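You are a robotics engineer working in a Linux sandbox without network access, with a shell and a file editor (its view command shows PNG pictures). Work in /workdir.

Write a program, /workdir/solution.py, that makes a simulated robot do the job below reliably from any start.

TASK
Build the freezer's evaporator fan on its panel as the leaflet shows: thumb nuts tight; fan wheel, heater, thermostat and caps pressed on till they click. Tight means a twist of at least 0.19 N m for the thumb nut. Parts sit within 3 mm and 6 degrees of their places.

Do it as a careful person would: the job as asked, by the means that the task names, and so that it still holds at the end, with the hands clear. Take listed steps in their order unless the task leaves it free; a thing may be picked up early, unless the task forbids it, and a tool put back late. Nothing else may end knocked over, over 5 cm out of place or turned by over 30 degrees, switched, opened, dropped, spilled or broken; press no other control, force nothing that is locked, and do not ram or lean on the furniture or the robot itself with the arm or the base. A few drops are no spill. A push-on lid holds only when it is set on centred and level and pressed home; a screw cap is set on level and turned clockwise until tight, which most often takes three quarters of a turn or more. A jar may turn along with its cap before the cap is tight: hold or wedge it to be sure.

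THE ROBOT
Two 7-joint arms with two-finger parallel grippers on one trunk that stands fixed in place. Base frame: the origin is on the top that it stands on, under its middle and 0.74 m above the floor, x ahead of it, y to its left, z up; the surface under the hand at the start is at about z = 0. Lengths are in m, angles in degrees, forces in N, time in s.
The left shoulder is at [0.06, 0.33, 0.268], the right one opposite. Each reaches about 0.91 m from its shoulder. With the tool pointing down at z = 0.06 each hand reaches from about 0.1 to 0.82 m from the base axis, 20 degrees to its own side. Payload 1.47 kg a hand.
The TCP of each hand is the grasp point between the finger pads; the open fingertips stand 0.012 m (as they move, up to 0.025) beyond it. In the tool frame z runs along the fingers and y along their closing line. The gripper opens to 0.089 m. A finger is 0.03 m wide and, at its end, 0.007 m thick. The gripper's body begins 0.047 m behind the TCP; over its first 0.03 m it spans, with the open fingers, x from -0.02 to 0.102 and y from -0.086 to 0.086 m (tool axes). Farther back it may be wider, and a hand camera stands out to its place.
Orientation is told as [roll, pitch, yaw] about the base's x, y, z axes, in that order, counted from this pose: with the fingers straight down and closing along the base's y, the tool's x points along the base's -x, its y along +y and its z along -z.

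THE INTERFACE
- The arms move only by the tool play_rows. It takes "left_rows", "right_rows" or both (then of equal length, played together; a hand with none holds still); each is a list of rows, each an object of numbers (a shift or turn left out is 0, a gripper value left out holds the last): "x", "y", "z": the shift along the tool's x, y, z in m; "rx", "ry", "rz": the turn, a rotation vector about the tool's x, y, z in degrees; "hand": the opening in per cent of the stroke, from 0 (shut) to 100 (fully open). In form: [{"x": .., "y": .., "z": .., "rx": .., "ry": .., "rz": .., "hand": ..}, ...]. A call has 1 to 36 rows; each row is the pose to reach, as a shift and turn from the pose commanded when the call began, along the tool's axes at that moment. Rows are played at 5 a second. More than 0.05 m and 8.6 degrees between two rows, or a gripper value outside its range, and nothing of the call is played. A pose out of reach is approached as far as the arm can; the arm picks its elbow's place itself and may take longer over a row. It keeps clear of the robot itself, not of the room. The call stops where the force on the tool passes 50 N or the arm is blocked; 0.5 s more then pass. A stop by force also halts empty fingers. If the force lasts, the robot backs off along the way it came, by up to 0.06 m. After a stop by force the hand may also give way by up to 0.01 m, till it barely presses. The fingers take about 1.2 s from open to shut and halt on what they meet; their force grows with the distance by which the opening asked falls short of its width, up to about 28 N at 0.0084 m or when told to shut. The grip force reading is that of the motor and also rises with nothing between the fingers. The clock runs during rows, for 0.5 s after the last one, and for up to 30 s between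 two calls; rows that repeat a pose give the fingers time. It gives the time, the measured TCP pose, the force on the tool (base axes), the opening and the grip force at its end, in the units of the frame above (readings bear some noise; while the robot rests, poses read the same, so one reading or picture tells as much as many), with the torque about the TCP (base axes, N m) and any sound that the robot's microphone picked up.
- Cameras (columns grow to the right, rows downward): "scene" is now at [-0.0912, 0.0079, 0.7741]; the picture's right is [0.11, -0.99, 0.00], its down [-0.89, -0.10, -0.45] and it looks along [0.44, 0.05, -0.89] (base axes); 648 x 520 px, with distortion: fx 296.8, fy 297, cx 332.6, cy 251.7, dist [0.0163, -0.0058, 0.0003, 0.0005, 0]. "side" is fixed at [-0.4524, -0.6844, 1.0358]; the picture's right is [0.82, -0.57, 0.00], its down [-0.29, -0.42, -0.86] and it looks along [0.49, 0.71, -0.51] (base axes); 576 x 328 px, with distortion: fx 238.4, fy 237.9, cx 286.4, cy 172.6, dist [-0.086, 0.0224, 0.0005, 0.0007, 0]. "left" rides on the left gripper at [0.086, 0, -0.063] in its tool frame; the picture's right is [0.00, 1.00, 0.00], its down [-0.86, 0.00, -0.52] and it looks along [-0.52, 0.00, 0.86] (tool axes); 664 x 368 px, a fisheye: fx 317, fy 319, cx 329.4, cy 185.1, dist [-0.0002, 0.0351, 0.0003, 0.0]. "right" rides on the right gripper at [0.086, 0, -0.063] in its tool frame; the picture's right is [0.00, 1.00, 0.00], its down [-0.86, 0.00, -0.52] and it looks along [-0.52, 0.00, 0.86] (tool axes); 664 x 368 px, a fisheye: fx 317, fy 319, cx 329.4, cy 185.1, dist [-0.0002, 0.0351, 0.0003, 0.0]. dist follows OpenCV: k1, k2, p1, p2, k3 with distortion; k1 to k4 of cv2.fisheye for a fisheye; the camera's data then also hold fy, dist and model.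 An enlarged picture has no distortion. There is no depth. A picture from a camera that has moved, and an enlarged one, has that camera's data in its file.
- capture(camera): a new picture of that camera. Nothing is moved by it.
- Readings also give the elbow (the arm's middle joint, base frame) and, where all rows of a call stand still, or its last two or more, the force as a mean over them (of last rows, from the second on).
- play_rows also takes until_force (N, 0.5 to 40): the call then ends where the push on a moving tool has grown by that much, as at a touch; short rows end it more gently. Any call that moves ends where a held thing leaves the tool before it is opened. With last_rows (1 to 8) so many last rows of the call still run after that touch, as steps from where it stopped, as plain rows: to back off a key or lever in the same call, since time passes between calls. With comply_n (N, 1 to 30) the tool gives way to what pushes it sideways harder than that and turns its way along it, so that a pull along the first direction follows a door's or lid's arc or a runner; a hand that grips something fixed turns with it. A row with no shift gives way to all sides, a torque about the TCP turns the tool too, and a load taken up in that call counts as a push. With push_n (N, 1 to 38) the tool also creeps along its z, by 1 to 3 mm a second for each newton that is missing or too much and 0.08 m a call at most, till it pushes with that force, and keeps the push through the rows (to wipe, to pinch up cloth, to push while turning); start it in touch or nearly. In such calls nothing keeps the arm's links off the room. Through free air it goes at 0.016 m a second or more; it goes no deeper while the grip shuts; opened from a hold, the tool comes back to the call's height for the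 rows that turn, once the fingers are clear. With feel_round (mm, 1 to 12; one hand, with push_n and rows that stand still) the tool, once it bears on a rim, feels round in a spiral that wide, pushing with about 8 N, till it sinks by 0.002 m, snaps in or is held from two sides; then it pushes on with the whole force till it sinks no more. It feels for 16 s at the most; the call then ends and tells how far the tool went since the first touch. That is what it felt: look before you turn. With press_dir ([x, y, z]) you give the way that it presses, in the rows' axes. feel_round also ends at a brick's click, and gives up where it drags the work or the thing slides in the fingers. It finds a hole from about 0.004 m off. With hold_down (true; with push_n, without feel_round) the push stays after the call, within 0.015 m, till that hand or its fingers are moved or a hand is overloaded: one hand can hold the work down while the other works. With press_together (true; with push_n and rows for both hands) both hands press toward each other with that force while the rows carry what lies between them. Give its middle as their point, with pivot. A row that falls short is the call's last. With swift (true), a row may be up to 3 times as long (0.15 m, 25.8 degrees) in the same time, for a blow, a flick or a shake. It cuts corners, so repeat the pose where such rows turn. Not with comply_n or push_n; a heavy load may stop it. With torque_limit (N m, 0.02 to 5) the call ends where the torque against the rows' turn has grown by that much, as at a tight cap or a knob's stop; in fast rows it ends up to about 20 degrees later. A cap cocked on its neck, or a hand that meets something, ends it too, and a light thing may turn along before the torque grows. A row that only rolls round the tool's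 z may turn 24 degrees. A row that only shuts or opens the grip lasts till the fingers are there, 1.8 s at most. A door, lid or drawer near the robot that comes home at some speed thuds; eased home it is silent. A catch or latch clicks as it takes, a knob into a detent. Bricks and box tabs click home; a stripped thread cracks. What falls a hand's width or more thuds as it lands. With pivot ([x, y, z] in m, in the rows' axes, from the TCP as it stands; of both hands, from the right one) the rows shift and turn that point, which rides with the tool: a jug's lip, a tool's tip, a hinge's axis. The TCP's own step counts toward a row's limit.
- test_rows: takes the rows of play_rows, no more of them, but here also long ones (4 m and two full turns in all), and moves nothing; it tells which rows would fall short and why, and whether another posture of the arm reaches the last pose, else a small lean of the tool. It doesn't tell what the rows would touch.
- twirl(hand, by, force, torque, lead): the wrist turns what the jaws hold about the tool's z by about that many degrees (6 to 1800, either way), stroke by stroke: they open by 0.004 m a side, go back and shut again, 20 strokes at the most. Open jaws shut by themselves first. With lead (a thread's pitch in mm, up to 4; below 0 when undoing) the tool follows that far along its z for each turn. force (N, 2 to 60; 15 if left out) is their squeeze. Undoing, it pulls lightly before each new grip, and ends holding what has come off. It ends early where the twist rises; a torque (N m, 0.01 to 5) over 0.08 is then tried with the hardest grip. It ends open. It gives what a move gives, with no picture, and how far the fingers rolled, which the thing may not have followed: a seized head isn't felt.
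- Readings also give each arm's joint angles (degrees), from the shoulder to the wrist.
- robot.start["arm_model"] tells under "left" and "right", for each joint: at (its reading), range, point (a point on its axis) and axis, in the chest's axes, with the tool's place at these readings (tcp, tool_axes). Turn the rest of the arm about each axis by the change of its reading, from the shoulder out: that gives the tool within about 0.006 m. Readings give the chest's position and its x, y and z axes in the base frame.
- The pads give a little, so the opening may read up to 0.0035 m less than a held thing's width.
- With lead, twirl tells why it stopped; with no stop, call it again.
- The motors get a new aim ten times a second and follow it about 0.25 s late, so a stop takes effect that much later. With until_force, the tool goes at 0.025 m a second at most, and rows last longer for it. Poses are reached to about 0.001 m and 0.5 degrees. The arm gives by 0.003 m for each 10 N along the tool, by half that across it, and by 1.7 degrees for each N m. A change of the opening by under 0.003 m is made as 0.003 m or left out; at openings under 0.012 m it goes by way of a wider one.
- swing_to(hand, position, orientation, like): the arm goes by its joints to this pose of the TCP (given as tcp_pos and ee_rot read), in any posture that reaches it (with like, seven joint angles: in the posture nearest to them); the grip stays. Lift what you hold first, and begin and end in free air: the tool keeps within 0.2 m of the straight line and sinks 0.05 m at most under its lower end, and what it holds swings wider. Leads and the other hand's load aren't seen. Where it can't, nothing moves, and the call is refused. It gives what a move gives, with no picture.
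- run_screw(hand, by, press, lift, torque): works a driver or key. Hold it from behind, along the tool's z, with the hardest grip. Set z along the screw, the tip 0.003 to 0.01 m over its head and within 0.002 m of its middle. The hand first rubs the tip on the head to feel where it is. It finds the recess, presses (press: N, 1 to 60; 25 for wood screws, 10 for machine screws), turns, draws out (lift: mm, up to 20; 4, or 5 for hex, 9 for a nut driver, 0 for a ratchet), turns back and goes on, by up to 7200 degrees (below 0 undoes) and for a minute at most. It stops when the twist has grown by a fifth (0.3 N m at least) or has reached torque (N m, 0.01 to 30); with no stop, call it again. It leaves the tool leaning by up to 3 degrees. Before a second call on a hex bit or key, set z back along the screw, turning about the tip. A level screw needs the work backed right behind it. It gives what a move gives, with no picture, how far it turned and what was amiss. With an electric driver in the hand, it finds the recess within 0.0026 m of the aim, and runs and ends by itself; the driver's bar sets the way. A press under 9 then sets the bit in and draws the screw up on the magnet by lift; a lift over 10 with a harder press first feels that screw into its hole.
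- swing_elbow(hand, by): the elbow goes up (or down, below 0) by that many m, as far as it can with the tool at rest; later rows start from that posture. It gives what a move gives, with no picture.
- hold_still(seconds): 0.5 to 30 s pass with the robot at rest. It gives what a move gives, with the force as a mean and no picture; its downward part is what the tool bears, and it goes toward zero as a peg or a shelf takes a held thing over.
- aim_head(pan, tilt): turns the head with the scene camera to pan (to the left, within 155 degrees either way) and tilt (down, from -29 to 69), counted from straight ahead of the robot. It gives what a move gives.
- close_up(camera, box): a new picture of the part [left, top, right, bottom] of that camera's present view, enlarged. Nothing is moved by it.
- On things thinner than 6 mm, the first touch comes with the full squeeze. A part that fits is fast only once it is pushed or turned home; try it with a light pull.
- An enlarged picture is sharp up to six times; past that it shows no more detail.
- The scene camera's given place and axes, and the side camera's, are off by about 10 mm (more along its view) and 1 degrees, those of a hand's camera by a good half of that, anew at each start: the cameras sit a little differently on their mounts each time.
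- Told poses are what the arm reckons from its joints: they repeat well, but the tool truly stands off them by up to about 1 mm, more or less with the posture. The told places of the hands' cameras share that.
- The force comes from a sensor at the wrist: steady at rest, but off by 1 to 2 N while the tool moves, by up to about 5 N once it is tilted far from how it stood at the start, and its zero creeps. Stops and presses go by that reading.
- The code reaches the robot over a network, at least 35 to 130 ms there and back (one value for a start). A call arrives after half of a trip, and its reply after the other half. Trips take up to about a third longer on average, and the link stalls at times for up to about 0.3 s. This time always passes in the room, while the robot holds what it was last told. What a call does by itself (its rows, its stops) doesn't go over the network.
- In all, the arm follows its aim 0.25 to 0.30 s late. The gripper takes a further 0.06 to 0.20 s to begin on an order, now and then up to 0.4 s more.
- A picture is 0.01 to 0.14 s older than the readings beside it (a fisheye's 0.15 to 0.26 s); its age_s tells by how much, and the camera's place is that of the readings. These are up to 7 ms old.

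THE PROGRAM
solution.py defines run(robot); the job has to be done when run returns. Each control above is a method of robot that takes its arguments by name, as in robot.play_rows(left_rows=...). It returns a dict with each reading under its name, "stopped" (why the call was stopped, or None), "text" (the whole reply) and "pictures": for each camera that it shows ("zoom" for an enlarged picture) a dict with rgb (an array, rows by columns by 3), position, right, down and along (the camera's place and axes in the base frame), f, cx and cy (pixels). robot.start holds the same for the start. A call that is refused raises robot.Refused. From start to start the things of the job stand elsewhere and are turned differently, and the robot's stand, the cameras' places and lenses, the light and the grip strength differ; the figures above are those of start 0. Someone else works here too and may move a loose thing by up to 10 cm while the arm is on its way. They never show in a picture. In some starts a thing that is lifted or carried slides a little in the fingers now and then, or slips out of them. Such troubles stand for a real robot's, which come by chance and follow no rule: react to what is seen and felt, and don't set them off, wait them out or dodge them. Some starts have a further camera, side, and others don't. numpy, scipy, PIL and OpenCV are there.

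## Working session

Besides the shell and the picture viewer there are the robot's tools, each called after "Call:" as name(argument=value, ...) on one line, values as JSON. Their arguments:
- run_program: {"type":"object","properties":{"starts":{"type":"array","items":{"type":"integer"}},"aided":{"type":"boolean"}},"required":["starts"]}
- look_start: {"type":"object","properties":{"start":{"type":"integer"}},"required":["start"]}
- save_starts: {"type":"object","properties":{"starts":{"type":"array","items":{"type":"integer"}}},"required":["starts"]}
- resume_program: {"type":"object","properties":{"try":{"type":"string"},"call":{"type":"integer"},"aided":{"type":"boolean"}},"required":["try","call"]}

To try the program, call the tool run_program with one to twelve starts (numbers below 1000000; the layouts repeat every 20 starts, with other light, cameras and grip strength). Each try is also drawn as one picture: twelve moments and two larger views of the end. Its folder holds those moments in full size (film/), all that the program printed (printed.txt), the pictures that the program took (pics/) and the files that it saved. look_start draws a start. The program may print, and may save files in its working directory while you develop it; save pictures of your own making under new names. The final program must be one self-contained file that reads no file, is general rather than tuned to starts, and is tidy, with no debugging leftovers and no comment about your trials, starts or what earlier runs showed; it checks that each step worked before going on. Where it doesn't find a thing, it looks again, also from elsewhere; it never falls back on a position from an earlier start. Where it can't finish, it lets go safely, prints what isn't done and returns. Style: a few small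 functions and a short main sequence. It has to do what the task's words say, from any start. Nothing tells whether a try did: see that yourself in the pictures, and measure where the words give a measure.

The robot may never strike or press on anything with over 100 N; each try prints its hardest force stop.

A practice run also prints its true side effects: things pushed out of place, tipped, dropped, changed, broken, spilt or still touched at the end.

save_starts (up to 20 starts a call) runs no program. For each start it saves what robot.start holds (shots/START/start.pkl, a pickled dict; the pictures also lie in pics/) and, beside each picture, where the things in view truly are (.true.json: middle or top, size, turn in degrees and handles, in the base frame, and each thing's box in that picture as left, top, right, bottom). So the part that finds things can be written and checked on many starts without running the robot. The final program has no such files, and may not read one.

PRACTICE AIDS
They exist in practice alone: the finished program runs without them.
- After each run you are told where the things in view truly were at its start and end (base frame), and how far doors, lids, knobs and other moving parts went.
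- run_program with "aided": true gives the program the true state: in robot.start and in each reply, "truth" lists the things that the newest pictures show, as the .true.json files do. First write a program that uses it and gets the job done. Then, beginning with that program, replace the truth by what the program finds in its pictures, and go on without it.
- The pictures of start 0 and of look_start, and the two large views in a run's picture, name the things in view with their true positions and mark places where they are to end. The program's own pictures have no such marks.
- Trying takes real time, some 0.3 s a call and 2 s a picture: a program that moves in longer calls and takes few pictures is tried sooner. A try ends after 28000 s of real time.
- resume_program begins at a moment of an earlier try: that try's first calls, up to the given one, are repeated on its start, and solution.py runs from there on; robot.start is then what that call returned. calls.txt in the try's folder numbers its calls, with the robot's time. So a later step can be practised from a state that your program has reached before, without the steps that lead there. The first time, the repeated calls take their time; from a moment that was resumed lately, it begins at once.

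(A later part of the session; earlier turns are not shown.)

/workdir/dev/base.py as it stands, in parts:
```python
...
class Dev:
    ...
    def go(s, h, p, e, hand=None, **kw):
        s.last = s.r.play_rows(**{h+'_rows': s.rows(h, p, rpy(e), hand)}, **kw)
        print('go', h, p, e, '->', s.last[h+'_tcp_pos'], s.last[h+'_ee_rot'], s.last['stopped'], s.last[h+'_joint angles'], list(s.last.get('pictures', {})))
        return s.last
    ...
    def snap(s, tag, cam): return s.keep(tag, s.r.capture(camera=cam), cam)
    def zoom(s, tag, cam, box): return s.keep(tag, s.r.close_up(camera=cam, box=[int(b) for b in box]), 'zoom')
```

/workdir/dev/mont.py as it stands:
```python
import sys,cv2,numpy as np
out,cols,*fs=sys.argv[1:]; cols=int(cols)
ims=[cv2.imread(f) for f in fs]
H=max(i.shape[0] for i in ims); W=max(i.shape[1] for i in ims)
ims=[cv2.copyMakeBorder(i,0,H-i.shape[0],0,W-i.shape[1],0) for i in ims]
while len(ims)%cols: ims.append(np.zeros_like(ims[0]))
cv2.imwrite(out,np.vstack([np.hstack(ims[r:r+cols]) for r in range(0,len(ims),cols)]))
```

```bash
cd /workdir; cat > dev/kin.py <<'EOF'
import numpy as np
from scipy.spatial.transform import Rotation as Rot
R0 = np.diag([-1.0, 1.0, -1.0])
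def rpy(r): return Rot.from_euler('xyz', r, degrees=True).as_matrix() @ R0
PTS = np.array([[0,0,0],[0,0,0],[0,0,.293],[.0525,0,.293],[-.0249,0,.6355],[-.0249,0,.6355],[-.1009,0,.7325],[-.1009,0,.8823]])
LO = np.array([-175,-116,-175,-3,-175,-95,-175.]); HI = np.array([175,118,175,181,175,178,175.])
SH = {'left': np.array([.06,.33,.268]), 'right': np.array([.06,-.33,.268])}
SG = {'left': np.array([-1,1,-1,1,-1,1,-1.]), 'right': np.ones(7)}
def rz(a): c,s=np.cos(a),np.sin(a); return np.array([[c,-s,0],[s,c,0],[0,0,1]])
def ry(a): c,s=np.cos(a),np.sin(a); return np.array([[c,0,s],[0,1,0],[-s,0,c]])
def fk(h,q):
    q=np.radians(np.array(q)*SG[h]); R=np.eye(3); p=SH[h].copy(); P=[p]; Rs=[]
    for j in range(7):
        R=R@(rz(q[j]) if j%2==0 else ry(q[j])); p=p+R@(PTS[j+1]-PTS[j]); P.append(p); Rs.append(R)
    return np.array(P), R@np.diag([-1.,-1,1]), Rs
def ik(h,p,R,phis):
    a=R[:,2]; out=[]
    rad=p-SH[h]; rad[2]=0; e1=rad-a*(rad@a); e1/=np.linalg.norm(e1); e2=np.cross(e1,a)
    L1,L2=np.hypot(.0525,.293),np.hypot(.0774,.3425); o1,o2=np.arctan2(.0525,.293),np.arctan2(.0774,.3425)
    for phi in phis:
        u=np.cos(phi)*e1+np.sin(phi)*e2; W=p-.2468*a-.076*u-SH[h]; d=np.linalg.norm(W); w=W/d
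        c=(d*d-L1*L1-L2*L2)/(2*L1*L2)
        if abs(c)>=1: continue
        q4=np.arccos(c)+o1+o2
        v=ry(-q4)@np.array([.0525,0,.293])+np.array([-.0774,0,.3425])
        m=np.hypot(w@a,w@u)
        if abs(v[2]/d)>=m: continue
        for s in (1,-1):
            t=np.arctan2(w@u,w@a)+s*np.arccos(v[2]/d/m); f=np.cos(t)*a+np.sin(t)*u
            n=(W-v[2]*f)/v[0]; R4=np.c_[n,np.cross(f,n),f]; R3=R4@ry(-q4)
            R6=np.c_[-u,np.cross(a,-u),a]; M=R4.T@R6
            q5=np.arctan2(-M[0,1],M[1,1]); q6=np.arctan2(-M[2,0],M[2,2])
            M=R6.T@R@np.diag([-1.,-1,1]); q7=np.arctan2(M[1,0],M[0,0])
            for s2 in (1,-1):
                q2=s2*np.arccos(np.clip(R3[2,2],-1,1)); q1=np.arctan2(s2*R3[1,2],s2*R3[0,2]); q3=np.arctan2(s2*R3[2,1],-s2*R3[2,0])
                q=np.degrees([q1,q2,q3,q4,q5,q6,q7])*SG[h]
                if np.all(q>LO) and np.all(q<HI): out.append((np.degrees(phi),q))
    return out
if __name__=='__main__':
    np.set_printoptions(precision=3,suppress=True,linewidth=200)
    P,R,_=fk('left',[79.7,-47.6,-47.3,131.4,-33.4,86.0,-134.0]); print(P,R)
    for phi,q in ik('left',P[-1],R,np.radians(np.arange(-180,180,15))): print(phi.round(),q.round(),fk('left',q)[0][-1])
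    for t in ([.184,-.296,.03],[.184,-.296,.2],[.22,-.214,.03]):
        print(t)
        for phi,q in ik('right',np.array(t),rpy([0,0,180]),np.radians(np.arange(-180,180,15))): print(phi.round(),q.round(),fk('right',q)[0][3])
EOF
python3 dev/kin.py
```

```text
[[0.06  0.33  0.268]
 [0.06  0.33  0.268]
 [0.021 0.543 0.466]
 [0.064 0.526 0.492]
 [0.334 0.306 0.533]
 [0.334 0.306 0.533]
 [0.387 0.251 0.436]
 [0.388 0.252 0.286]] [[-1.     0.003  0.005]
 [ 0.003  1.     0.006]
 [-0.005  0.006 -1.   ]]
-165.0 [  91.   13.  -88.  106. -167.  -74.   -2.] [0.388 0.252 0.286]
-165.0 [ -89.  -13.   92.  106. -167.  -74.   -2.] [0.388 0.252 0.286]
-150.0 [  89.   27.  -99.  107. -153.  -78.  -17.] [0.388 0.252 0.286]
-150.0 [ -91.  -27.   81.  107. -153.  -78.  -17.] [0.388 0.252 0.286]
-135.0 [  84.   42. -107.  109. -140.  -86.  -32.] [0.388 0.252 0.286]
-135.0 [ -96.  -42.   73.  109. -140.  -86.  -32.] [0.388 0.252 0.286]
-90.0 [-12. 115. 169. 119. -70. 169. -77.] [0.388 0.252 0.286]
-90.0 [ 168. -115.  -11.  119.  -70.  169.  -77.] [0.388 0.252 0.286]
-75.0 [-38. 106. 148. 123. -68. 147. -92.] [0.388 0.252 0.286]
-75.0 [ 142. -106.  -32.  123.  -68.  147.  -92.] [0.388 0.252 0.286]
-60.0 [ -64.   85.  133.  126.  -58.  120. -107.] [0.388 0.252 0.286]
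-60.0 [ 116.  -85.  -47.  126.  -58.  120. -107.] [0.388 0.252 0.286]
-45.0 [ -84.   63.  129.  129.  -45.   98. -122.] [0.388 0.252 0.286]
-45.0 [  96.  -63.  -51.  129.  -45.   98. -122.] [0.388 0.252 0.286]
-30.0 [-104.   45.  135.  132.  -31.   84. -137.] [0.388 0.252 0.286]
-30.0 [  76.  -45.  -45.  132.  -31.   84. -137.] [0.388 0.252 0.286]
-15.0 [-131.   32.  152.  133.  -15.   76. -152.] [0.388 0.252 0.286]
-15.0 [  49.  -32.  -28.  133.  -15.   76. -152.] [0.388 0.252 0.286]
0.0 [  13.  -28.    1.  134.   -0.   74. -167.] [0.388 0.252 0.286]
30.0 [ 131.   45. -134.  132.   31.   84.  163.] [0.388 0.252 0.286]
30.0 [-49. -45.  46. 132.  31.  84. 163.] [0.388 0.252 0.286]
45.0 [ 111.   63. -128.  129.   45.   98.  148.] [0.388 0.252 0.286]
45.0 [-69. -63.  52. 129.  45.  98. 148.] [0.388 0.252 0.286]
60.0 [  90.   86. -133.  126.   58.  120.  133.] [0.388 0.252 0.286]
60.0 [-90. -86.  47. 126.  58. 120. 133.] [0.388 0.252 0.286]
75.0 [  64.  107. -149.  123.   68.  147.  118.] [0.388 0.252 0.286]
75.0 [-116. -107.   31.  123.   68.  147.  118.] [0.388 0.252 0.286]
90.0 [  38.  115. -169.  119.   70.  169.  103.] [0.388 0.252 0.286]
90.0 [-142. -115.   11.  119.   70.  169.  103.] [0.388 0.252 0.286]
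135.0 [-57.  41. 106. 109. 140. -86.  58.] [0.388 0.252 0.286]
135.0 [123. -41. -74. 109. 140. -86.  58.] [0.388 0.252 0.286]
150.0 [-62.  26.  98. 107. 153. -78.  43.] [0.388 0.252 0.286]
150.0 [118. -26. -82. 107. 153. -78.  43.] [0.388 0.252 0.286]
165.0 [-63.  13.  88. 106. 166. -74.  28.] [0.388 0.252 0.286]
165.0 [117. -13. -92. 106. 166. -74.  28.] [0.388 0.252 0.286]
[0.184, -0.296, 0.03]
-165.0 [-138.   10.  158.  168.  170.  -22. -150.] [ 0.07  -0.347  0.565]
-165.0 [  42.  -10.  -22.  168.  170.  -22. -150.] [ 0.07  -0.347  0.565]
-150.0 [-117.   13.  143.  169.  160.  -23. -135.] [ 0.077 -0.367  0.563]
-150.0 [  63.  -13.  -37.  169.  160.  -23. -135.] [ 0.077 -0.367  0.563]
-135.0 [-103.   17.  134.  170.  150.  -25. -120.] [ 0.086 -0.389  0.559]
-135.0 [  77.  -17.  -46.  170.  150.  -25. -120.] [ 0.086 -0.389  0.559]
-120.0 [ -92.   23.  127.  172.  139.  -29. -105.] [ 0.1   -0.418  0.55 ]
-120.0 [  88.  -23.  -53.  172.  139.  -29. -105.] [ 0.1   -0.418  0.55 ]
-105.0 [-82.  32. 121. 175. 127. -35. -90.] [ 0.123 -0.455  0.531]
-105.0 [ 98. -32. -59. 175. 127. -35. -90.] [ 0.123 -0.455  0.531]
-90.0 [-72.  48. 112. 178. 114. -49. -75.] [ 0.169 -0.51   0.478]
-90.0 [108. -48. -68. 178. 114. -49. -75.] [ 0.169 -0.51   0.478]
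90.0 [ 103.   48. -112.  178. -114.  -49.  105.] [ 0.062 -0.119  0.478]
90.0 [ -77.  -48.   68.  178. -114.  -49.  105.] [ 0.062 -0.119  0.478]
105.0 [ 113.   32. -121.  175. -127.  -35.  120.] [ 0.051 -0.19   0.531]
105.0 [ -67.  -32.   59.  175. -127.  -35.  120.] [ 0.051 -0.19   0.531]
120.0 [ 122.   23. -127.  172. -139.  -29.  135.] [ 0.049 -0.235  0.55 ]
120.0 [ -58.  -23.   53.  172. -139.  -29.  135.] [ 0.049 -0.235  0.55 ]
135.0 [ 133.   17. -134.  170. -150.  -25.  150.] [ 0.052 -0.266  0.559]
135.0 [ -47.  -17.   46.  170. -150.  -25.  150.] [ 0.052 -0.266  0.559]
150.0 [ 148.   13. -143.  169. -160.  -23.  165.] [ 0.056 -0.29   0.563]
150.0 [ -32.  -13.   37.  169. -160.  -23.  165.] [ 0.056 -0.29   0.563]
[0.184, -0.296, 0.2]
-165.0 [-144.   39.  169.  154.  172.  -64. -150.] [-0.05  -0.421  0.529]
-165.0 [  36.  -39.  -11.  154.  172.  -64. -150.] [-0.05  -0.421  0.529]
-150.0 [-125.   42.  159.  155.  165.  -66. -135.] [-0.018 -0.472  0.518]
-150.0 [  55.  -42.  -21.  155.  165.  -66. -135.] [-0.018 -0.472  0.518]
-135.0 [-108.   48.  152.  156.  158.  -70. -120.] [ 0.025 -0.517  0.497]
-135.0 [  72.  -48.  -28.  156.  158.  -70. -120.] [ 0.025 -0.517  0.497]
-120.0 [ -92.   56.  147.  158.  152.  -75. -105.] [ 0.08  -0.551  0.467]
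-120.0 [  88.  -56.  -33.  158.  152.  -75. -105.] [ 0.08  -0.551  0.467]
-105.0 [-78.  66. 144. 160. 147. -83. -90.] [ 0.143 -0.568  0.426]
-105.0 [102. -66. -36. 160. 147. -83. -90.] [ 0.143 -0.568  0.426]
-90.0 [-64.  77. 143. 162. 144. -91. -75.] [ 0.21  -0.563  0.376]
-90.0 [116. -77. -37. 162. 144. -91. -75.] [ 0.21  -0.563  0.376]
-75.0 [ 110.  114. -149.  164.   37.  128.  -60.] [-0.012 -0.052  0.188]
-75.0 [ -70. -114.   31.  164.   37.  128.  -60.] [-0.012 -0.052  0.188]
-60.0 [ 127.  105. -149.  166.   34.  117.  -45.] [-0.097 -0.079  0.234]
-60.0 [ -53. -105.   31.  166.   34.  117.  -45.] [-0.097 -0.079  0.234]
-45.0 [ 145.   96. -153.  168.   29.  107.  -30.] [-0.167 -0.138  0.281]
-45.0 [-35. -96.  27. 168.  29. 107. -30.] [-0.167 -0.138  0.281]
-30.0 [ 162.   90. -160.  170.   21.   99.  -15.] [-0.212 -0.221  0.32 ]
-30.0 [-18. -90.  20. 170.  21.  99. -15.] [-0.212 -0.221  0.32 ]
-15.0 [ -1. -85.  11. 170.  11.  95.   0.] [-0.227 -0.313  0.344]
0.0 [ 15. -84.   0. 171.   0.  93.  15.] [-0.215 -0.406  0.352]
15.0 [-148.   85.  169.  170.  -11.   95.   30.] [-0.178 -0.491  0.344]
15.0 [ 32. -85. -11. 170. -11.  95.  30.] [-0.178 -0.491  0.344]
30.0 [-131.   90.  160.  170.  -21.   99.   45.] [-0.118 -0.563  0.32 ]
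30.0 [ 49. -90. -20. 170. -21.  99.  45.] [-0.118 -0.563  0.32 ]
45.0 [-114.   96.  153.  168.  -29.  107.   60.] [-0.038 -0.611  0.281]
45.0 [ 66. -96. -27. 168. -29. 107.  60.] [-0.038 -0.611  0.281]
60.0 [-97. 105. 149. 166. -34. 117.  75.] [ 0.053 -0.626  0.234]
60.0 [  83. -105.  -31.  166.  -34.  117.   75.] [ 0.053 -0.626  0.234]
75.0 [-79. 114. 149. 164. -37. 128.  90.] [ 0.14  -0.606  0.188]
75.0 [ 101. -114.  -31.  164.  -37.  128.   90.] [ 0.14  -0.606  0.188]
90.0 [  94.   77. -143.  162. -144.  -91.  105.] [ 0.07  -0.053  0.376]
90.0 [ -86.  -77.   37.  162. -144.  -91.  105.] [ 0.07  -0.053  0.376]
105.0 [ 108.   66. -144.  160. -147.  -83.  120.] [ 0.01  -0.083  0.426]
105.0 [ -72.  -66.   36.  160. -147.  -83.  120.] [ 0.01  -0.083  0.426]
120.0 [ 123.   56. -147.  158. -152.  -75.  135.] [-0.036 -0.13   0.467]
120.0 [ -57.  -56.   33.  158. -152.  -75.  135.] [-0.036 -0.13   0.467]
135.0 [ 139.   48. -152.  156. -158.  -70.  150.] [-0.065 -0.187  0.497]
135.0 [ -41.  -48.   28.  156. -158.  -70.  150.] [-0.065 -0.187  0.497]
150.0 [ 156.   42. -159.  155. -165.  -66.  165.] [-0.08  -0.248  0.518]
150.0 [ -24.  -42.   21.  155. -165.  -66.  165.] [-0.08  -0.248  0.518]
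[0.22, -0.214, 0.03]
-165.0 [ -27.    5.   67.  154.  168.  -24. -129.] [ 0.124 -0.308  0.558]
-165.0 [ 153.   -5. -113.  154.  168.  -24. -129.] [ 0.124 -0.308  0.558]
-150.0 [ -39.   10.   84.  155.  156.  -25. -114.] [ 0.137 -0.325  0.556]
-150.0 [ 141.  -10.  -96.  155.  156.  -25. -114.] [ 0.137 -0.325  0.556]
-135.0 [-43.  16.  91. 157. 144. -28. -99.] [ 0.153 -0.345  0.55 ]
-135.0 [137. -16. -89. 157. 144. -28. -99.] [ 0.153 -0.345  0.55 ]
-120.0 [-44.  24.  96. 160. 132. -32. -84.] [ 0.178 -0.37   0.538]
-120.0 [136. -24. -84. 160. 132. -32. -84.] [ 0.178 -0.37   0.538]
-105.0 [-43.  37.  97. 163. 118. -42. -69.] [ 0.221 -0.407  0.506]
-105.0 [137. -37. -83. 163. 118. -42. -69.] [ 0.221 -0.407  0.506]
-90.0 [-39.  73.  94. 166.  98. -75. -54.] [ 0.309 -0.467  0.355]
-90.0 [141. -73. -86. 166.  98. -75. -54.] [ 0.309 -0.467  0.355]
-45.0 [ 168.   62. -103.  177.   75.   63.   -9.] [-0.176 -0.227  0.417]
-45.0 [-12. -62.  77. 177.  75.  63.  -9.] [-0.176 -0.227  0.417]
-30.0 [-174.   36. -130.  180.   50.   36.    6.] [-0.091 -0.306  0.524]
-30.0 [  6. -36.  50. 180.  50.  36.   6.] [-0.091 -0.306  0.524]
30.0 [-114.   36.  130.  180.  -50.   36.   66.] [ 0.036 -0.481  0.524]
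30.0 [ 66. -36. -50. 180. -50.  36.  66.] [ 0.036 -0.481  0.524]
45.0 [-96.  62. 103. 177. -75.  63.  81.] [ 0.085 -0.587  0.417]
45.0 [ 84. -62. -77. 177. -75.  63.  81.] [ 0.085 -0.587  0.417]
90.0 [111.  73. -94. 166. -98. -75. 126.] [ 0.007 -0.05   0.355]
90.0 [-69. -73.  86. 166. -98. -75. 126.] [ 0.007 -0.05   0.355]
105.0 [ 115.   37.  -97.  163. -118.  -42.  141.] [ 0.037 -0.153  0.506]
105.0 [ -65.  -37.   83.  163. -118.  -42.  141.] [ 0.037 -0.153  0.506]
120.0 [ 115.   24.  -96.  160. -132.  -32.  156.] [ 0.058 -0.205  0.538]
120.0 [ -65.  -24.   84.  160. -132.  -32.  156.] [ 0.058 -0.205  0.538]
135.0 [ 115.   16.  -91.  157. -144.  -28.  171.] [ 0.075 -0.237  0.55 ]
135.0 [ -65.  -16.   89.  157. -144.  -28.  171.] [ 0.075 -0.237  0.55 ]
150.0 [ 111.   10.  -84.  155. -156.  -25. -174.] [ 0.089 -0.259  0.556]
150.0 [ -69.  -10.   96.  155. -156.  -25. -174.] [ 0.089 -0.259  0.556]
165.0 [  99.    5.  -67.  154. -168.  -24. -159.] [ 0.101 -0.276  0.558]
165.0 [ -81.   -5.  113.  154. -168.  -24. -159.] [ 0.101 -0.276  0.558]
```

```bash
cd /workdir; sed '/^if __name__/,$d' dev/kin.py > dev/kin_.py; cat dev/base.py dev/kin_.py > solution.py; cat >> solution.py <<'EOF'
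import time
def swing(d,h,p,e,phi=0,pick=0):
    s=[q for _,q in ik(h,np.array(p,float),rpy(e),[np.radians(phi)])]
    s.sort(key=lambda q:abs(q[2]))
    t=d.last['time']; t0=time.time()
    try:
        d.last=d.r.swing_to(hand=h,position=list(map(float,p)),orientation=list(map(float,e)),like=[float(v) for v in s[pick]])
        print('swing',h,p,e,s[pick].round(),'->',d.last[h+'_tcp_pos'],d.last[h+'_ee_rot'],d.last[h+'_joint angles'],d.last['stopped'],round(d.last['time']-t,1),round(time.time()-t0,1))
    except d.r.Refused as ex: print('refused',h,p,e,s[pick].round(),ex)
def run(robot):
    d = Dev(robot)
    swing(d,'left',[0.33,0.36,0.30],[0,0,180]); print(d.last['text'])
    n=0
    for h,p in (('right',[0.294,0.06,0.23]),):
        for yaw in (0,-60,-120,-180,-240,-270):
            swing(d,h,p,[0,0,yaw]); d.zoom(f'c{n}',h,(162,0,502,340)); n+=1
    for p,e in (([0.294,0.16,0.2],[0,0,-90]),([0.294,-0.1,0.2],[0,0,90]),([0.19,0.03,0.2],[0,0,0]),([0.40,0.03,0.2],[0,0,180]),([0.294,-0.05,0.08],[0,0,-90])[:0] or ([0.294,-0.07,0.16],[0,0,-90])):
        swing(d,'right',p,e); d.zoom(f'c{n}','right',(162,0,502,340)); n+=1
    swing(d,'right',[0.30,-0.3,0.25],[0,0,180])
    swing(d,'right',[0.30,-0.3,0.25],[0,0,180],phi=-140)
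    swing(d,'right',[0.184,-0.296,0.12],[0,0,180],phi=-140)
    r=robot.test_rows(right_rows=[{'z':0.09}]); print(r['text'],list(r))
    d.go('right',[0.184,-0.296,0.06],[0,0,180])
    d.snap('flip','scene')
    r=robot.test_rows(right_rows=[{'x':-0.1}]); print(r['text'],list(r))
    d.go('right',[0.184,-0.296,0.2],[0,0,180])
    swing(d,'right',[0.36,-0.10,0.25],[0,0,-90])
    d.go('right',[0.36,-0.10,0.25],[0,0,-90],hand=30)
    d.go('right',[0.36,-0.10,0.25],[0,0,-90],hand=30)
    print(d.last['text'])
    swing(d,'left',[0.36,0.16,0.33],[0,-59,-90])
    d.zoom('g0','left',(182,30,482,330))
    swing(d,'right',[0.36,-0.10,0.25],[0,0,0])
    d.zoom('g1','left',(182,30,482,330))
    swing(d,'right',[0.36,-0.10,0.25],[0,0,90])
    d.zoom('g2','left',(182,30,482,330))
    d.zoom('g3','right',(222,148,442,368))
EOF
```

```text
(no output)
```

Call:
run_program(starts=[3])

```text
start 3: the program ran to its end; ended at 67 s after 41 calls; force stops 0; side effects: none; picture: runs/005_start3/film.png
truly, at the start (base frame, m): fan panel middle [0.294, 0.031, 0.073], turned -87.0 degrees; motor bush middle [0.312, 0.434, 0.011], turned -81.0 degrees; motor bush middle [0.321, 0.377, 0.011], turned -81.0 degrees; fan motor middle [0.367, 0.298, 0.053], turned -81.0 degrees; long spacer middle [0.371, 0.445, 0.032], turned -81.0 degrees; long spacer middle [0.379, 0.39, 0.032], turned -81.0 degrees; motor strap middle [0.221, 0.301, 0.009], turned -81.0 degrees; fan guard middle [0.376, -0.24, 0.012], turned -90.0 degrees; red grommet middle [0.251, -0.379, 0.01], turned -62.0 degrees; red grommet middle [0.238, -0.332, 0.01], turned -115.0 degrees; red grommet middle [0.221, -0.298, 0.01], turned -90.0 degrees; red grommet middle [0.184, -0.296, 0.01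], turned 157.0 degrees; thumb nut middle [0.255, 0.422, 0.011], turned -81.0 degrees; thumb nut middle [0.2, 0.414, 0.011], turned -81.0 degrees; evaporator fan wheel middle [0.22, -0.214, 0.019], turned -90.0 degrees; push cap middle [0.271, 0.339, 0.014], turned -81.0 degrees
truly, at the end (base frame, m): fan panel middle [0.294, 0.031, 0.073], turned -87.0 degrees; motor bush middle [0.312, 0.434, 0.011], turned -81.0 degrees; motor bush middle [0.321, 0.377, 0.011], turned -81.0 degrees; fan motor middle [0.367, 0.298, 0.053], turned -81.0 degrees; long spacer middle [0.371, 0.445, 0.032], turned -81.0 degrees; long spacer middle [0.379, 0.39, 0.032], turned -81.0 degrees; motor strap middle [0.221, 0.301, 0.009], turned -81.0 degrees; fan guard middle [0.376, -0.24, 0.012], turned -90.0 degrees; red grommet middle [0.251, -0.379, 0.01], turned -62.0 degrees; red grommet middle [0.238, -0.332, 0.01], turned -115.0 degrees; red grommet middle [0.221, -0.298, 0.01], turned -90.0 degrees; red grommet middle [0.184, -0.296, 0.01], turned 157.0 degrees; thumb nut middle [0.255, 0.422, 0.011], turned -81.0 degrees; thumb nut middle [0.2, 0.414, 0.011], turned -81.0 degrees; evaporator fan wheel middle [0.22, -0.214, 0.019], turned -90.0 degrees; push cap middle [0.271, 0.339, 0.014], turned -81.0 degrees
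would meet the robot's body; short by 0.055 m and 0.0 degrees; another posture of the arm reaches the last pose) ['stopped', 'text', 'right hand would fall short', 'pictures']
go right [0.184, -0.296, 0.06] [0, 0, 180] -> [0.1838, -0.296, 0.084] [0.0, 0.0, 180.0] None [68.1, -31.3, -35.6, 167.9, 153.1, -41.7, -122.6] []
right hand would fall short: row 1 (row 1: the arm would meet the robot's body; short by 0.1 m and 0.0 degrees; no clear posture reaches the last pose from here) ['stopped', 'text', 'right hand would fall short', 'pictures']
go right [0.184, -0.296, 0.2] [0, 0, 180] -> [0.1842, -0.296, 0.1226] [-0.1, 0.0, 180.0] None [67.0, -38.8, -31.9, 164.9, 155.2, -52.0, -123.0] []
swing right [0.36, -0.1, 0.25] [0, 0, -90] [ 37. -18.  -0. 132.   0.  66. -53.] -> [0.3599, -0.1002, 0.2495] [0.1, 0.3, -90.1] [35.5, -18.8, 1.7, 132.4, 0.8, 66.1, -53.1] None 3.9 1.2
go right [0.36, -0.1, 0.25] [0, 0, -90] -> [0.3602, -0.1002, 0.2507] [-0.1, -0.4, -90.1] None [35.5, -18.2, 1.9, 131.6, 0.4, 67.0, -52.8] []
go right [0.36, -0.1, 0.25] [0, 0, -90] -> [0.3599, -0.1001, 0.2496] [-0.1, 0.1, -89.6] None [35.6, -18.5, 1.6, 132.1, 0.7, 66.4, -53.6] []
time: 54.8
left_tcp_pos: [0.3299, 0.3601, 0.3]
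left_ee_rot: [0.1, -0.2, 180.0]
left_contact_force: [0.2, -0.1, 0.2]
left_torque: [0.02, 0.03, 0.0]
left_finger_gap: 0.0888
left_grip_force: 0.1
left_joint angles: [-5.9, -41.3, -0.4, 140.1, -0.2, 81.4, -6.2]
left_elbow: [-0.093, 0.315, 0.5231]
right_tcp_pos: [0.3599, -0.1001, 0.2496]
right_ee_rot: [-0.1, 0.1, -89.6]
right_contact_force: [0.1, -0.1, -0.1]
right_torque: [0.02, 0.03, 0.01]
right_finger_gap: 0.0268
right_grip_force: 0.0
right_joint angles: [35.6, -18.5, 1.6, 132.1, 0.7, 66.4, -53.6]
right_elbow: [0.0239, -0.354, 0.563]
right joints allow a turn about the tool's z of: [240.0, -130.0]
chest position: [-0.0, -0.0, 0.2681]
chest axes: [[1.0, 0.0, 0.0], [0.0, 1.0, 0.0], [0.0, 0.0, 1.0]]
head pan, tilt: [0.4, 61.2]
swing left [0.36, 0.16, 0.33] [0, -59, -90] [ 64. -63. -52. 151.  11.  51. 106.] -> [0.36, 0.1595, 0.3296] [-0.5, -58.9, -89.3] [61.4, -59.7, -50.4, 150.7, 15.5, 51.8, 103.1] None 3.1 0.9
swing right [0.36, -0.1, 0.25] [0, 0, 0] [  37.  -18.   -0.  132.    0.   66. -143.] -> [0.3601, -0.0996, 0.2501] [-0.2, 0.0, -0.1] [38.1, -18.3, -0.4, 131.8, -0.3, 66.6, -142.1] None 2.7 0.8
swing right [0.36, -0.1, 0.25] [0, 0, 90] [ 37. -18.  -0. 132.   0.  66. 127.] -> [0.36, -0.0997, 0.2496] [-0.1, 0.0, 90.0] [35.0, -18.5, 2.3, 132.1, 0.8, 66.3, 126.8] None 6.3 1.9
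```

```bash
cd /workdir/runs/005_start3; grep -E "^(swing|refused|go|right hand)" printed.txt | head -20; python3 ../../dev/mont.py ../../viz/a.png 3 g0.png g1.png g2.png g3.png flip.png c8.png
```

```text
swing left [0.33, 0.36, 0.3] [0, 0, 180] [ -6. -41.   0. 140.   0.  81.  -6.] -> [0.3298, 0.3601, 0.2998] [0.1, -0.2, -179.9] [-6.0, -41.3, -0.3, 140.1, -0.1, 81.4, -6.1] None 3.3 1.0
swing right [0.294, 0.06, 0.23] [0, 0, 0] [  59.   -3.   -0.  120.   -0.   63. -121.] -> [0.2947, 0.0587, 0.2301] [0.0, -0.1, 0.1] [45.3, -3.0, 13.4, 119.9, 0.6, 63.0, -121.7] None 2.3 0.6
swing right [0.294, 0.06, 0.23] [0, 0, -60] [ 59.  -3.  -0. 120.  -0.  63. -61.] -> [0.2941, 0.0604, 0.2299] [0.1, -0.2, -59.7] [43.4, -2.8, 15.5, 119.6, 0.6, 63.0, -61.7] None 3.1 0.8
swing right [0.294, 0.06, 0.23] [0, 0, -120] [ 59.  -3.  -0. 120.  -0.  63.  -1.] -> [0.2944, 0.0603, 0.2296] [0.1, -0.1, -120.2] [41.5, -2.7, 17.3, 119.6, 0.8, 63.0, -1.4] None 2.2 0.6
swing right [0.294, 0.06, 0.23] [0, 0, -180] [ 59.  -3.  -0. 120.  -0.  63.  59.] -> [0.294, 0.0597, 0.2304] [0.0, 0.1, 179.9] [55.0, -2.8, 3.9, 119.8, 0.2, 63.0, 59.0] None 2.2 0.6
swing right [0.294, 0.06, 0.23] [0, 0, -240] [ 59.  -3.  -0. 120.  -0.  63. 119.] -> [0.2938, 0.0599, 0.2303] [-0.2, 0.0, 119.9] [52.4, -2.9, 6.6, 119.9, 0.3, 62.8, 119.0] None 2.2 0.6
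swing right [0.294, 0.06, 0.23] [0, 0, -270] [ 59.  -3.  -0. 120.  -0.  63. 149.] -> [0.2944, 0.0597, 0.2302] [0.1, -0.1, 90.0] [51.0, -2.8, 7.8, 119.7, 0.5, 63.0, 148.5] None 1.6 0.5
swing right [0.294, 0.16, 0.2] [0, 0, -90] [ 64.  15.   0. 102.  -0.  62. -26.] -> [0.2938, 0.1601, 0.2002] [-0.1, 0.3, -90.0] [64.3, 15.1, 0.2, 102.6, 0.1, 62.1, -25.6] None 4.5 1.2
swing right [0.294, -0.1, 0.2] [0, 0, 90] [ 45. -26.   0. 147.   0.  59. 135.] -> [0.2938, -0.1, 0.1997] [-0.1, -0.1, 90.1] [41.5, -26.3, 2.8, 146.9, 1.4, 59.3, 133.3] None 4.1 1.1
swing right [0.19, 0.03, 0.2] [0, 0, 0] [  70.  -15.   -0.  137.   -0.   58. -110.] -> [0.19, 0.0303, 0.1997] [-0.2, -0.1, 0.0] [70.7, -14.6, -0.5, 136.9, -0.3, 57.8, -109.5] None 5.8 1.5
swing right [0.4, 0.03, 0.2] [0, 0, 180] [ 47.   6.  -0. 114.   0.  60.  47.] -> [0.4004, 0.0304, 0.1999] [-0.1, 0.0, 180.0] [49.6, 6.4, -3.1, 114.0, 0.4, 59.5, 46.3] None 4.1 1.2
swing right [0.294, -0.07, 0.16] [0, 0, -90] [ 48. -18.  -0. 147.   0.  51. -42.] -> [0.2936, -0.0705, 0.1602] [0.1, 0.3, -89.8] [49.0, -18.4, -1.0, 147.5, -0.3, 50.6, -41.9] None 2.7 0.8
swing right [0.3, -0.3, 0.25] [0, 0, 180] [  7. -49.   0. 152.   0.  77.   7.] -> [0.3002, -0.3001, 0.2496] [0.0, 0.0, -179.9] [6.9, -48.6, 0.1, 152.1, 0.1, 76.5, 6.9] None 2.0 0.7
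swing right [0.3, -0.3, 0.25] [0, 0, 180] [  85.  -35.  -52.  132.  152.  -74. -133.] -> [0.3001, -0.2999, 0.25] [-0.1, 0.1, -179.9] [85.5, -35.8, -51.9, 131.8, 151.4, -74.1, -132.1] None 4.4 1.3
swing right [0.184, -0.296, 0.12] [0, 0, 180] [  65.  -38.  -31.  165.  156.  -51. -125.] -> [0.1837, -0.2961, 0.1195] [0.0, 0.0, 179.9] [66.4, -38.1, -31.7, 165.2, 155.4, -51.1, -123.4] None 1.6 0.7
right hand would fall short: row 1 (row 1: the arm would meet the robot's body; short by 0.055 m and 0.0 degrees; another posture of the arm reaches the last pose) ['stopped', 'text', 'right hand would fall short', 'pictures']
go right [0.184, -0.296, 0.06] [0, 0, 180] -> [0.1838, -0.296, 0.084] [0.0, 0.0, 180.0] None [68.1, -31.3, -35.6, 167.9, 153.1, -41.7, -122.6] []
right hand would fall short: row 1 (row 1: the arm would meet the robot's body; short by 0.1 m and 0.0 degrees; no clear posture reaches the last pose from here) ['stopped', 'text', 'right hand would fall short', 'pictures']
go right [0.184, -0.296, 0.2] [0, 0, 180] -> [0.1842, -0.296, 0.1226] [-0.1, 0.0, 180.0] None [67.0, -38.8, -31.9, 164.9, 155.2, -52.0, -123.0] []
swing right [0.36, -0.1, 0.25] [0, 0, -90] [ 37. -18.  -0. 132.   0.  66. -53.] -> [0.3599, -0.1002, 0.2495] [0.1, 0.3, -90.1] [35.5, -18.8, 1.7, 132.4, 0.8, 66.1, -53.1] None 3.9 1.2
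```

View /workdir/viz/a.png

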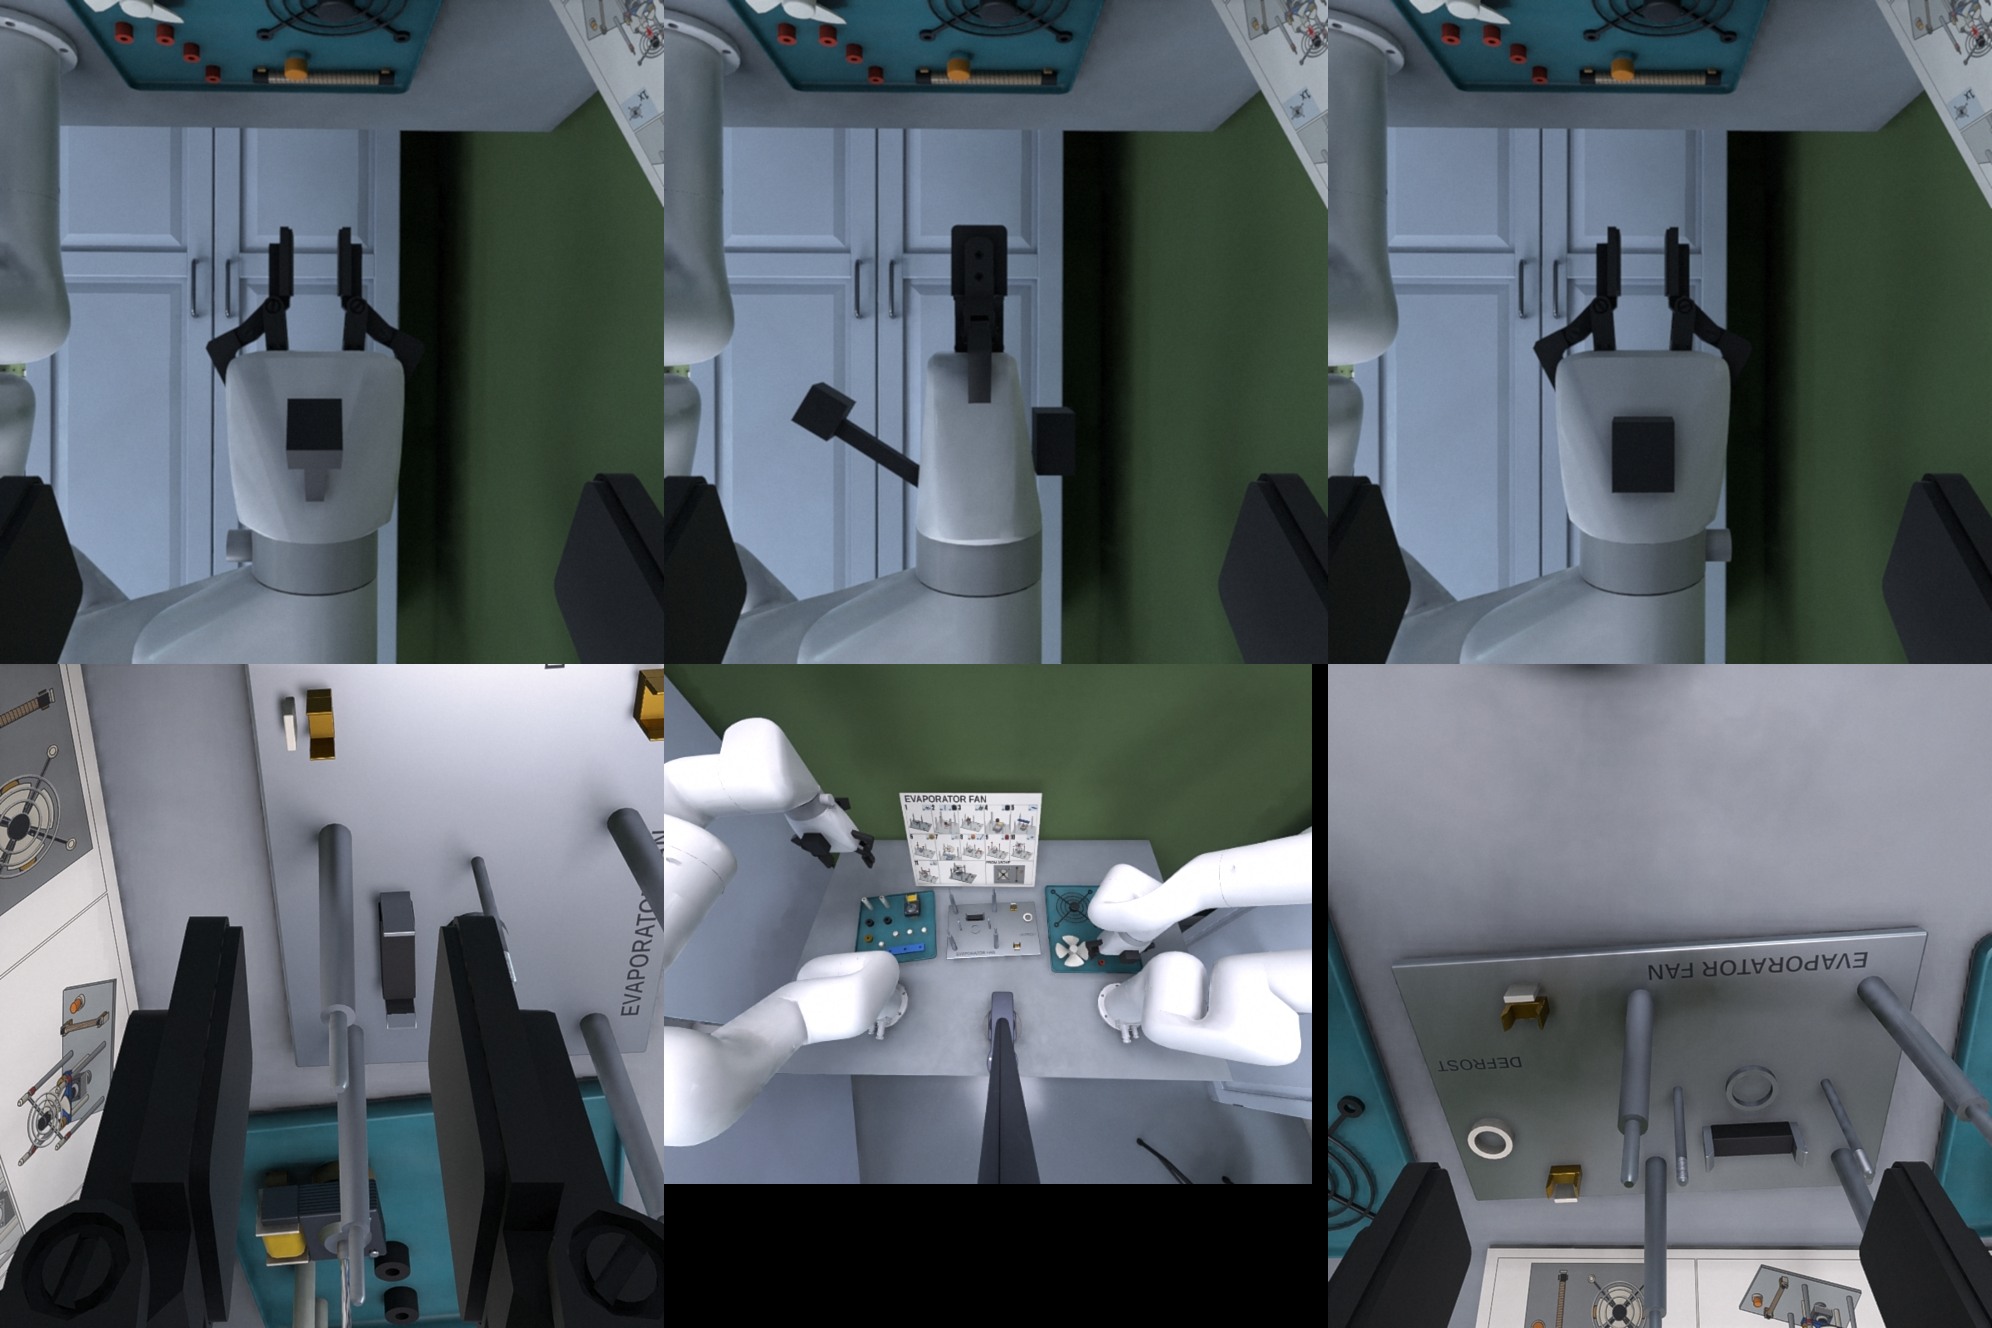

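```bash
cd /workdir; cat > dev/tri.py <<'EOF'
import pickle,numpy as np,cv2
from scipy.spatial.transform import Rotation as Rot
np.set_printoptions(precision=1,suppress=True,linewidth=200)
def load(f): return pickle.load(open(f,'rb'))[0]
def ray(p,uv):
    C=np.c_[p['right'],p['down'],p['along']]; d=C@np.array([(uv[0]-p['cx'])/p['f'],(uv[1]-p['cy'])/p['f'],1]); return np.array(p['position']),d/np.linalg.norm(d)
def tri(obs):
    A=np.zeros((3,3));b=np.zeros(3)
    for p,uv in obs:
        o,d=ray(p,uv);M=np.eye(3)-np.outer(d,d);A+=M;b+=M@o
    return np.linalg.solve(A,b)
if __name__=='__main__':
    a=load('runs/004_start3/p0_z0.pkl');b=load('runs/004_start3/p1_z0.pkl')
    print(a['f'],b['f'])
    P={'corner':((19,579),(63,1195)),'pbase':((303,203),(302,885)),'psh':((293,143),(293,1031)),'ptip':((287,118),(289,1096)),
    'stud1':((360,347),(361,1136)),'stud2':((629,330),(622,1122)),'ring':((456,339),(461,1022)),'sock':((69,433),(85,1101)),
    'rest1':((406,411),(404,1091)),'rest2':((530,405),(524,1088)),'rest3':((410,450),(408,1122)),'rest4':((532,444),(523,1118)),
    'guide1':((402,453),(401,1140)),'guide2':((551,445),(541,1133)),'stop1':((148,171),(130,885)),'stop2':((172,545),(194,1191)),
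    'clipa':((124,188),(106,908)),'clipb':((125,218),(110,930)),'clipc':((175,187),(165,905)),'clipd':((177,217),(168,926))}
    R=Rot.from_euler('z',-87,degrees=True).as_matrix()
    for k,(u,v) in P.items():
        x=tri([(a,u),(b,(v[0],v[1]-664))]); print(k,R.T@(x-[.294,.031,0])*1000)
EOF
python3 dev/tri.py; cd runs/005_start3;  python3 ../../dev/mont.py ../../viz/a.png 3 c1.png c2.png c3.png c6.png c7.png c10.png
```

```text
794.3 794.3
corner [137.5  98.2  15.8]
pbase [  5.5 -60.    8.1]
psh [  5.6 -60.5 117.5]
ptip [  5.9 -60.1 147.3]
stud1 [-13.    3.5  90.4]
stud2 [-105.5    2.5   90.1]
ring [-58.7   3.7  18.1]
sock [111.1  35.2  21. ]
rest1 [-33.8  32.6  27.7]
rest2 [-86.1  32.6  29.4]
rest3 [-34.9  48.8  29.8]
rest4 [-86.2  48.8  30.3]
guide1 [-30.5  47.8  42.8]
guide2 [-91.1  47.8  42.1]
stop1 [ 69.  -73.   30.4]
stop2 [66.4 82.4 33.2]
clipa [ 78.6 -65.8  34.2]
clipb [ 80.2 -54.2  29.3]
clipc [ 57.1 -65.2  33. ]
clipd [ 58.3 -53.7  27.3]
```

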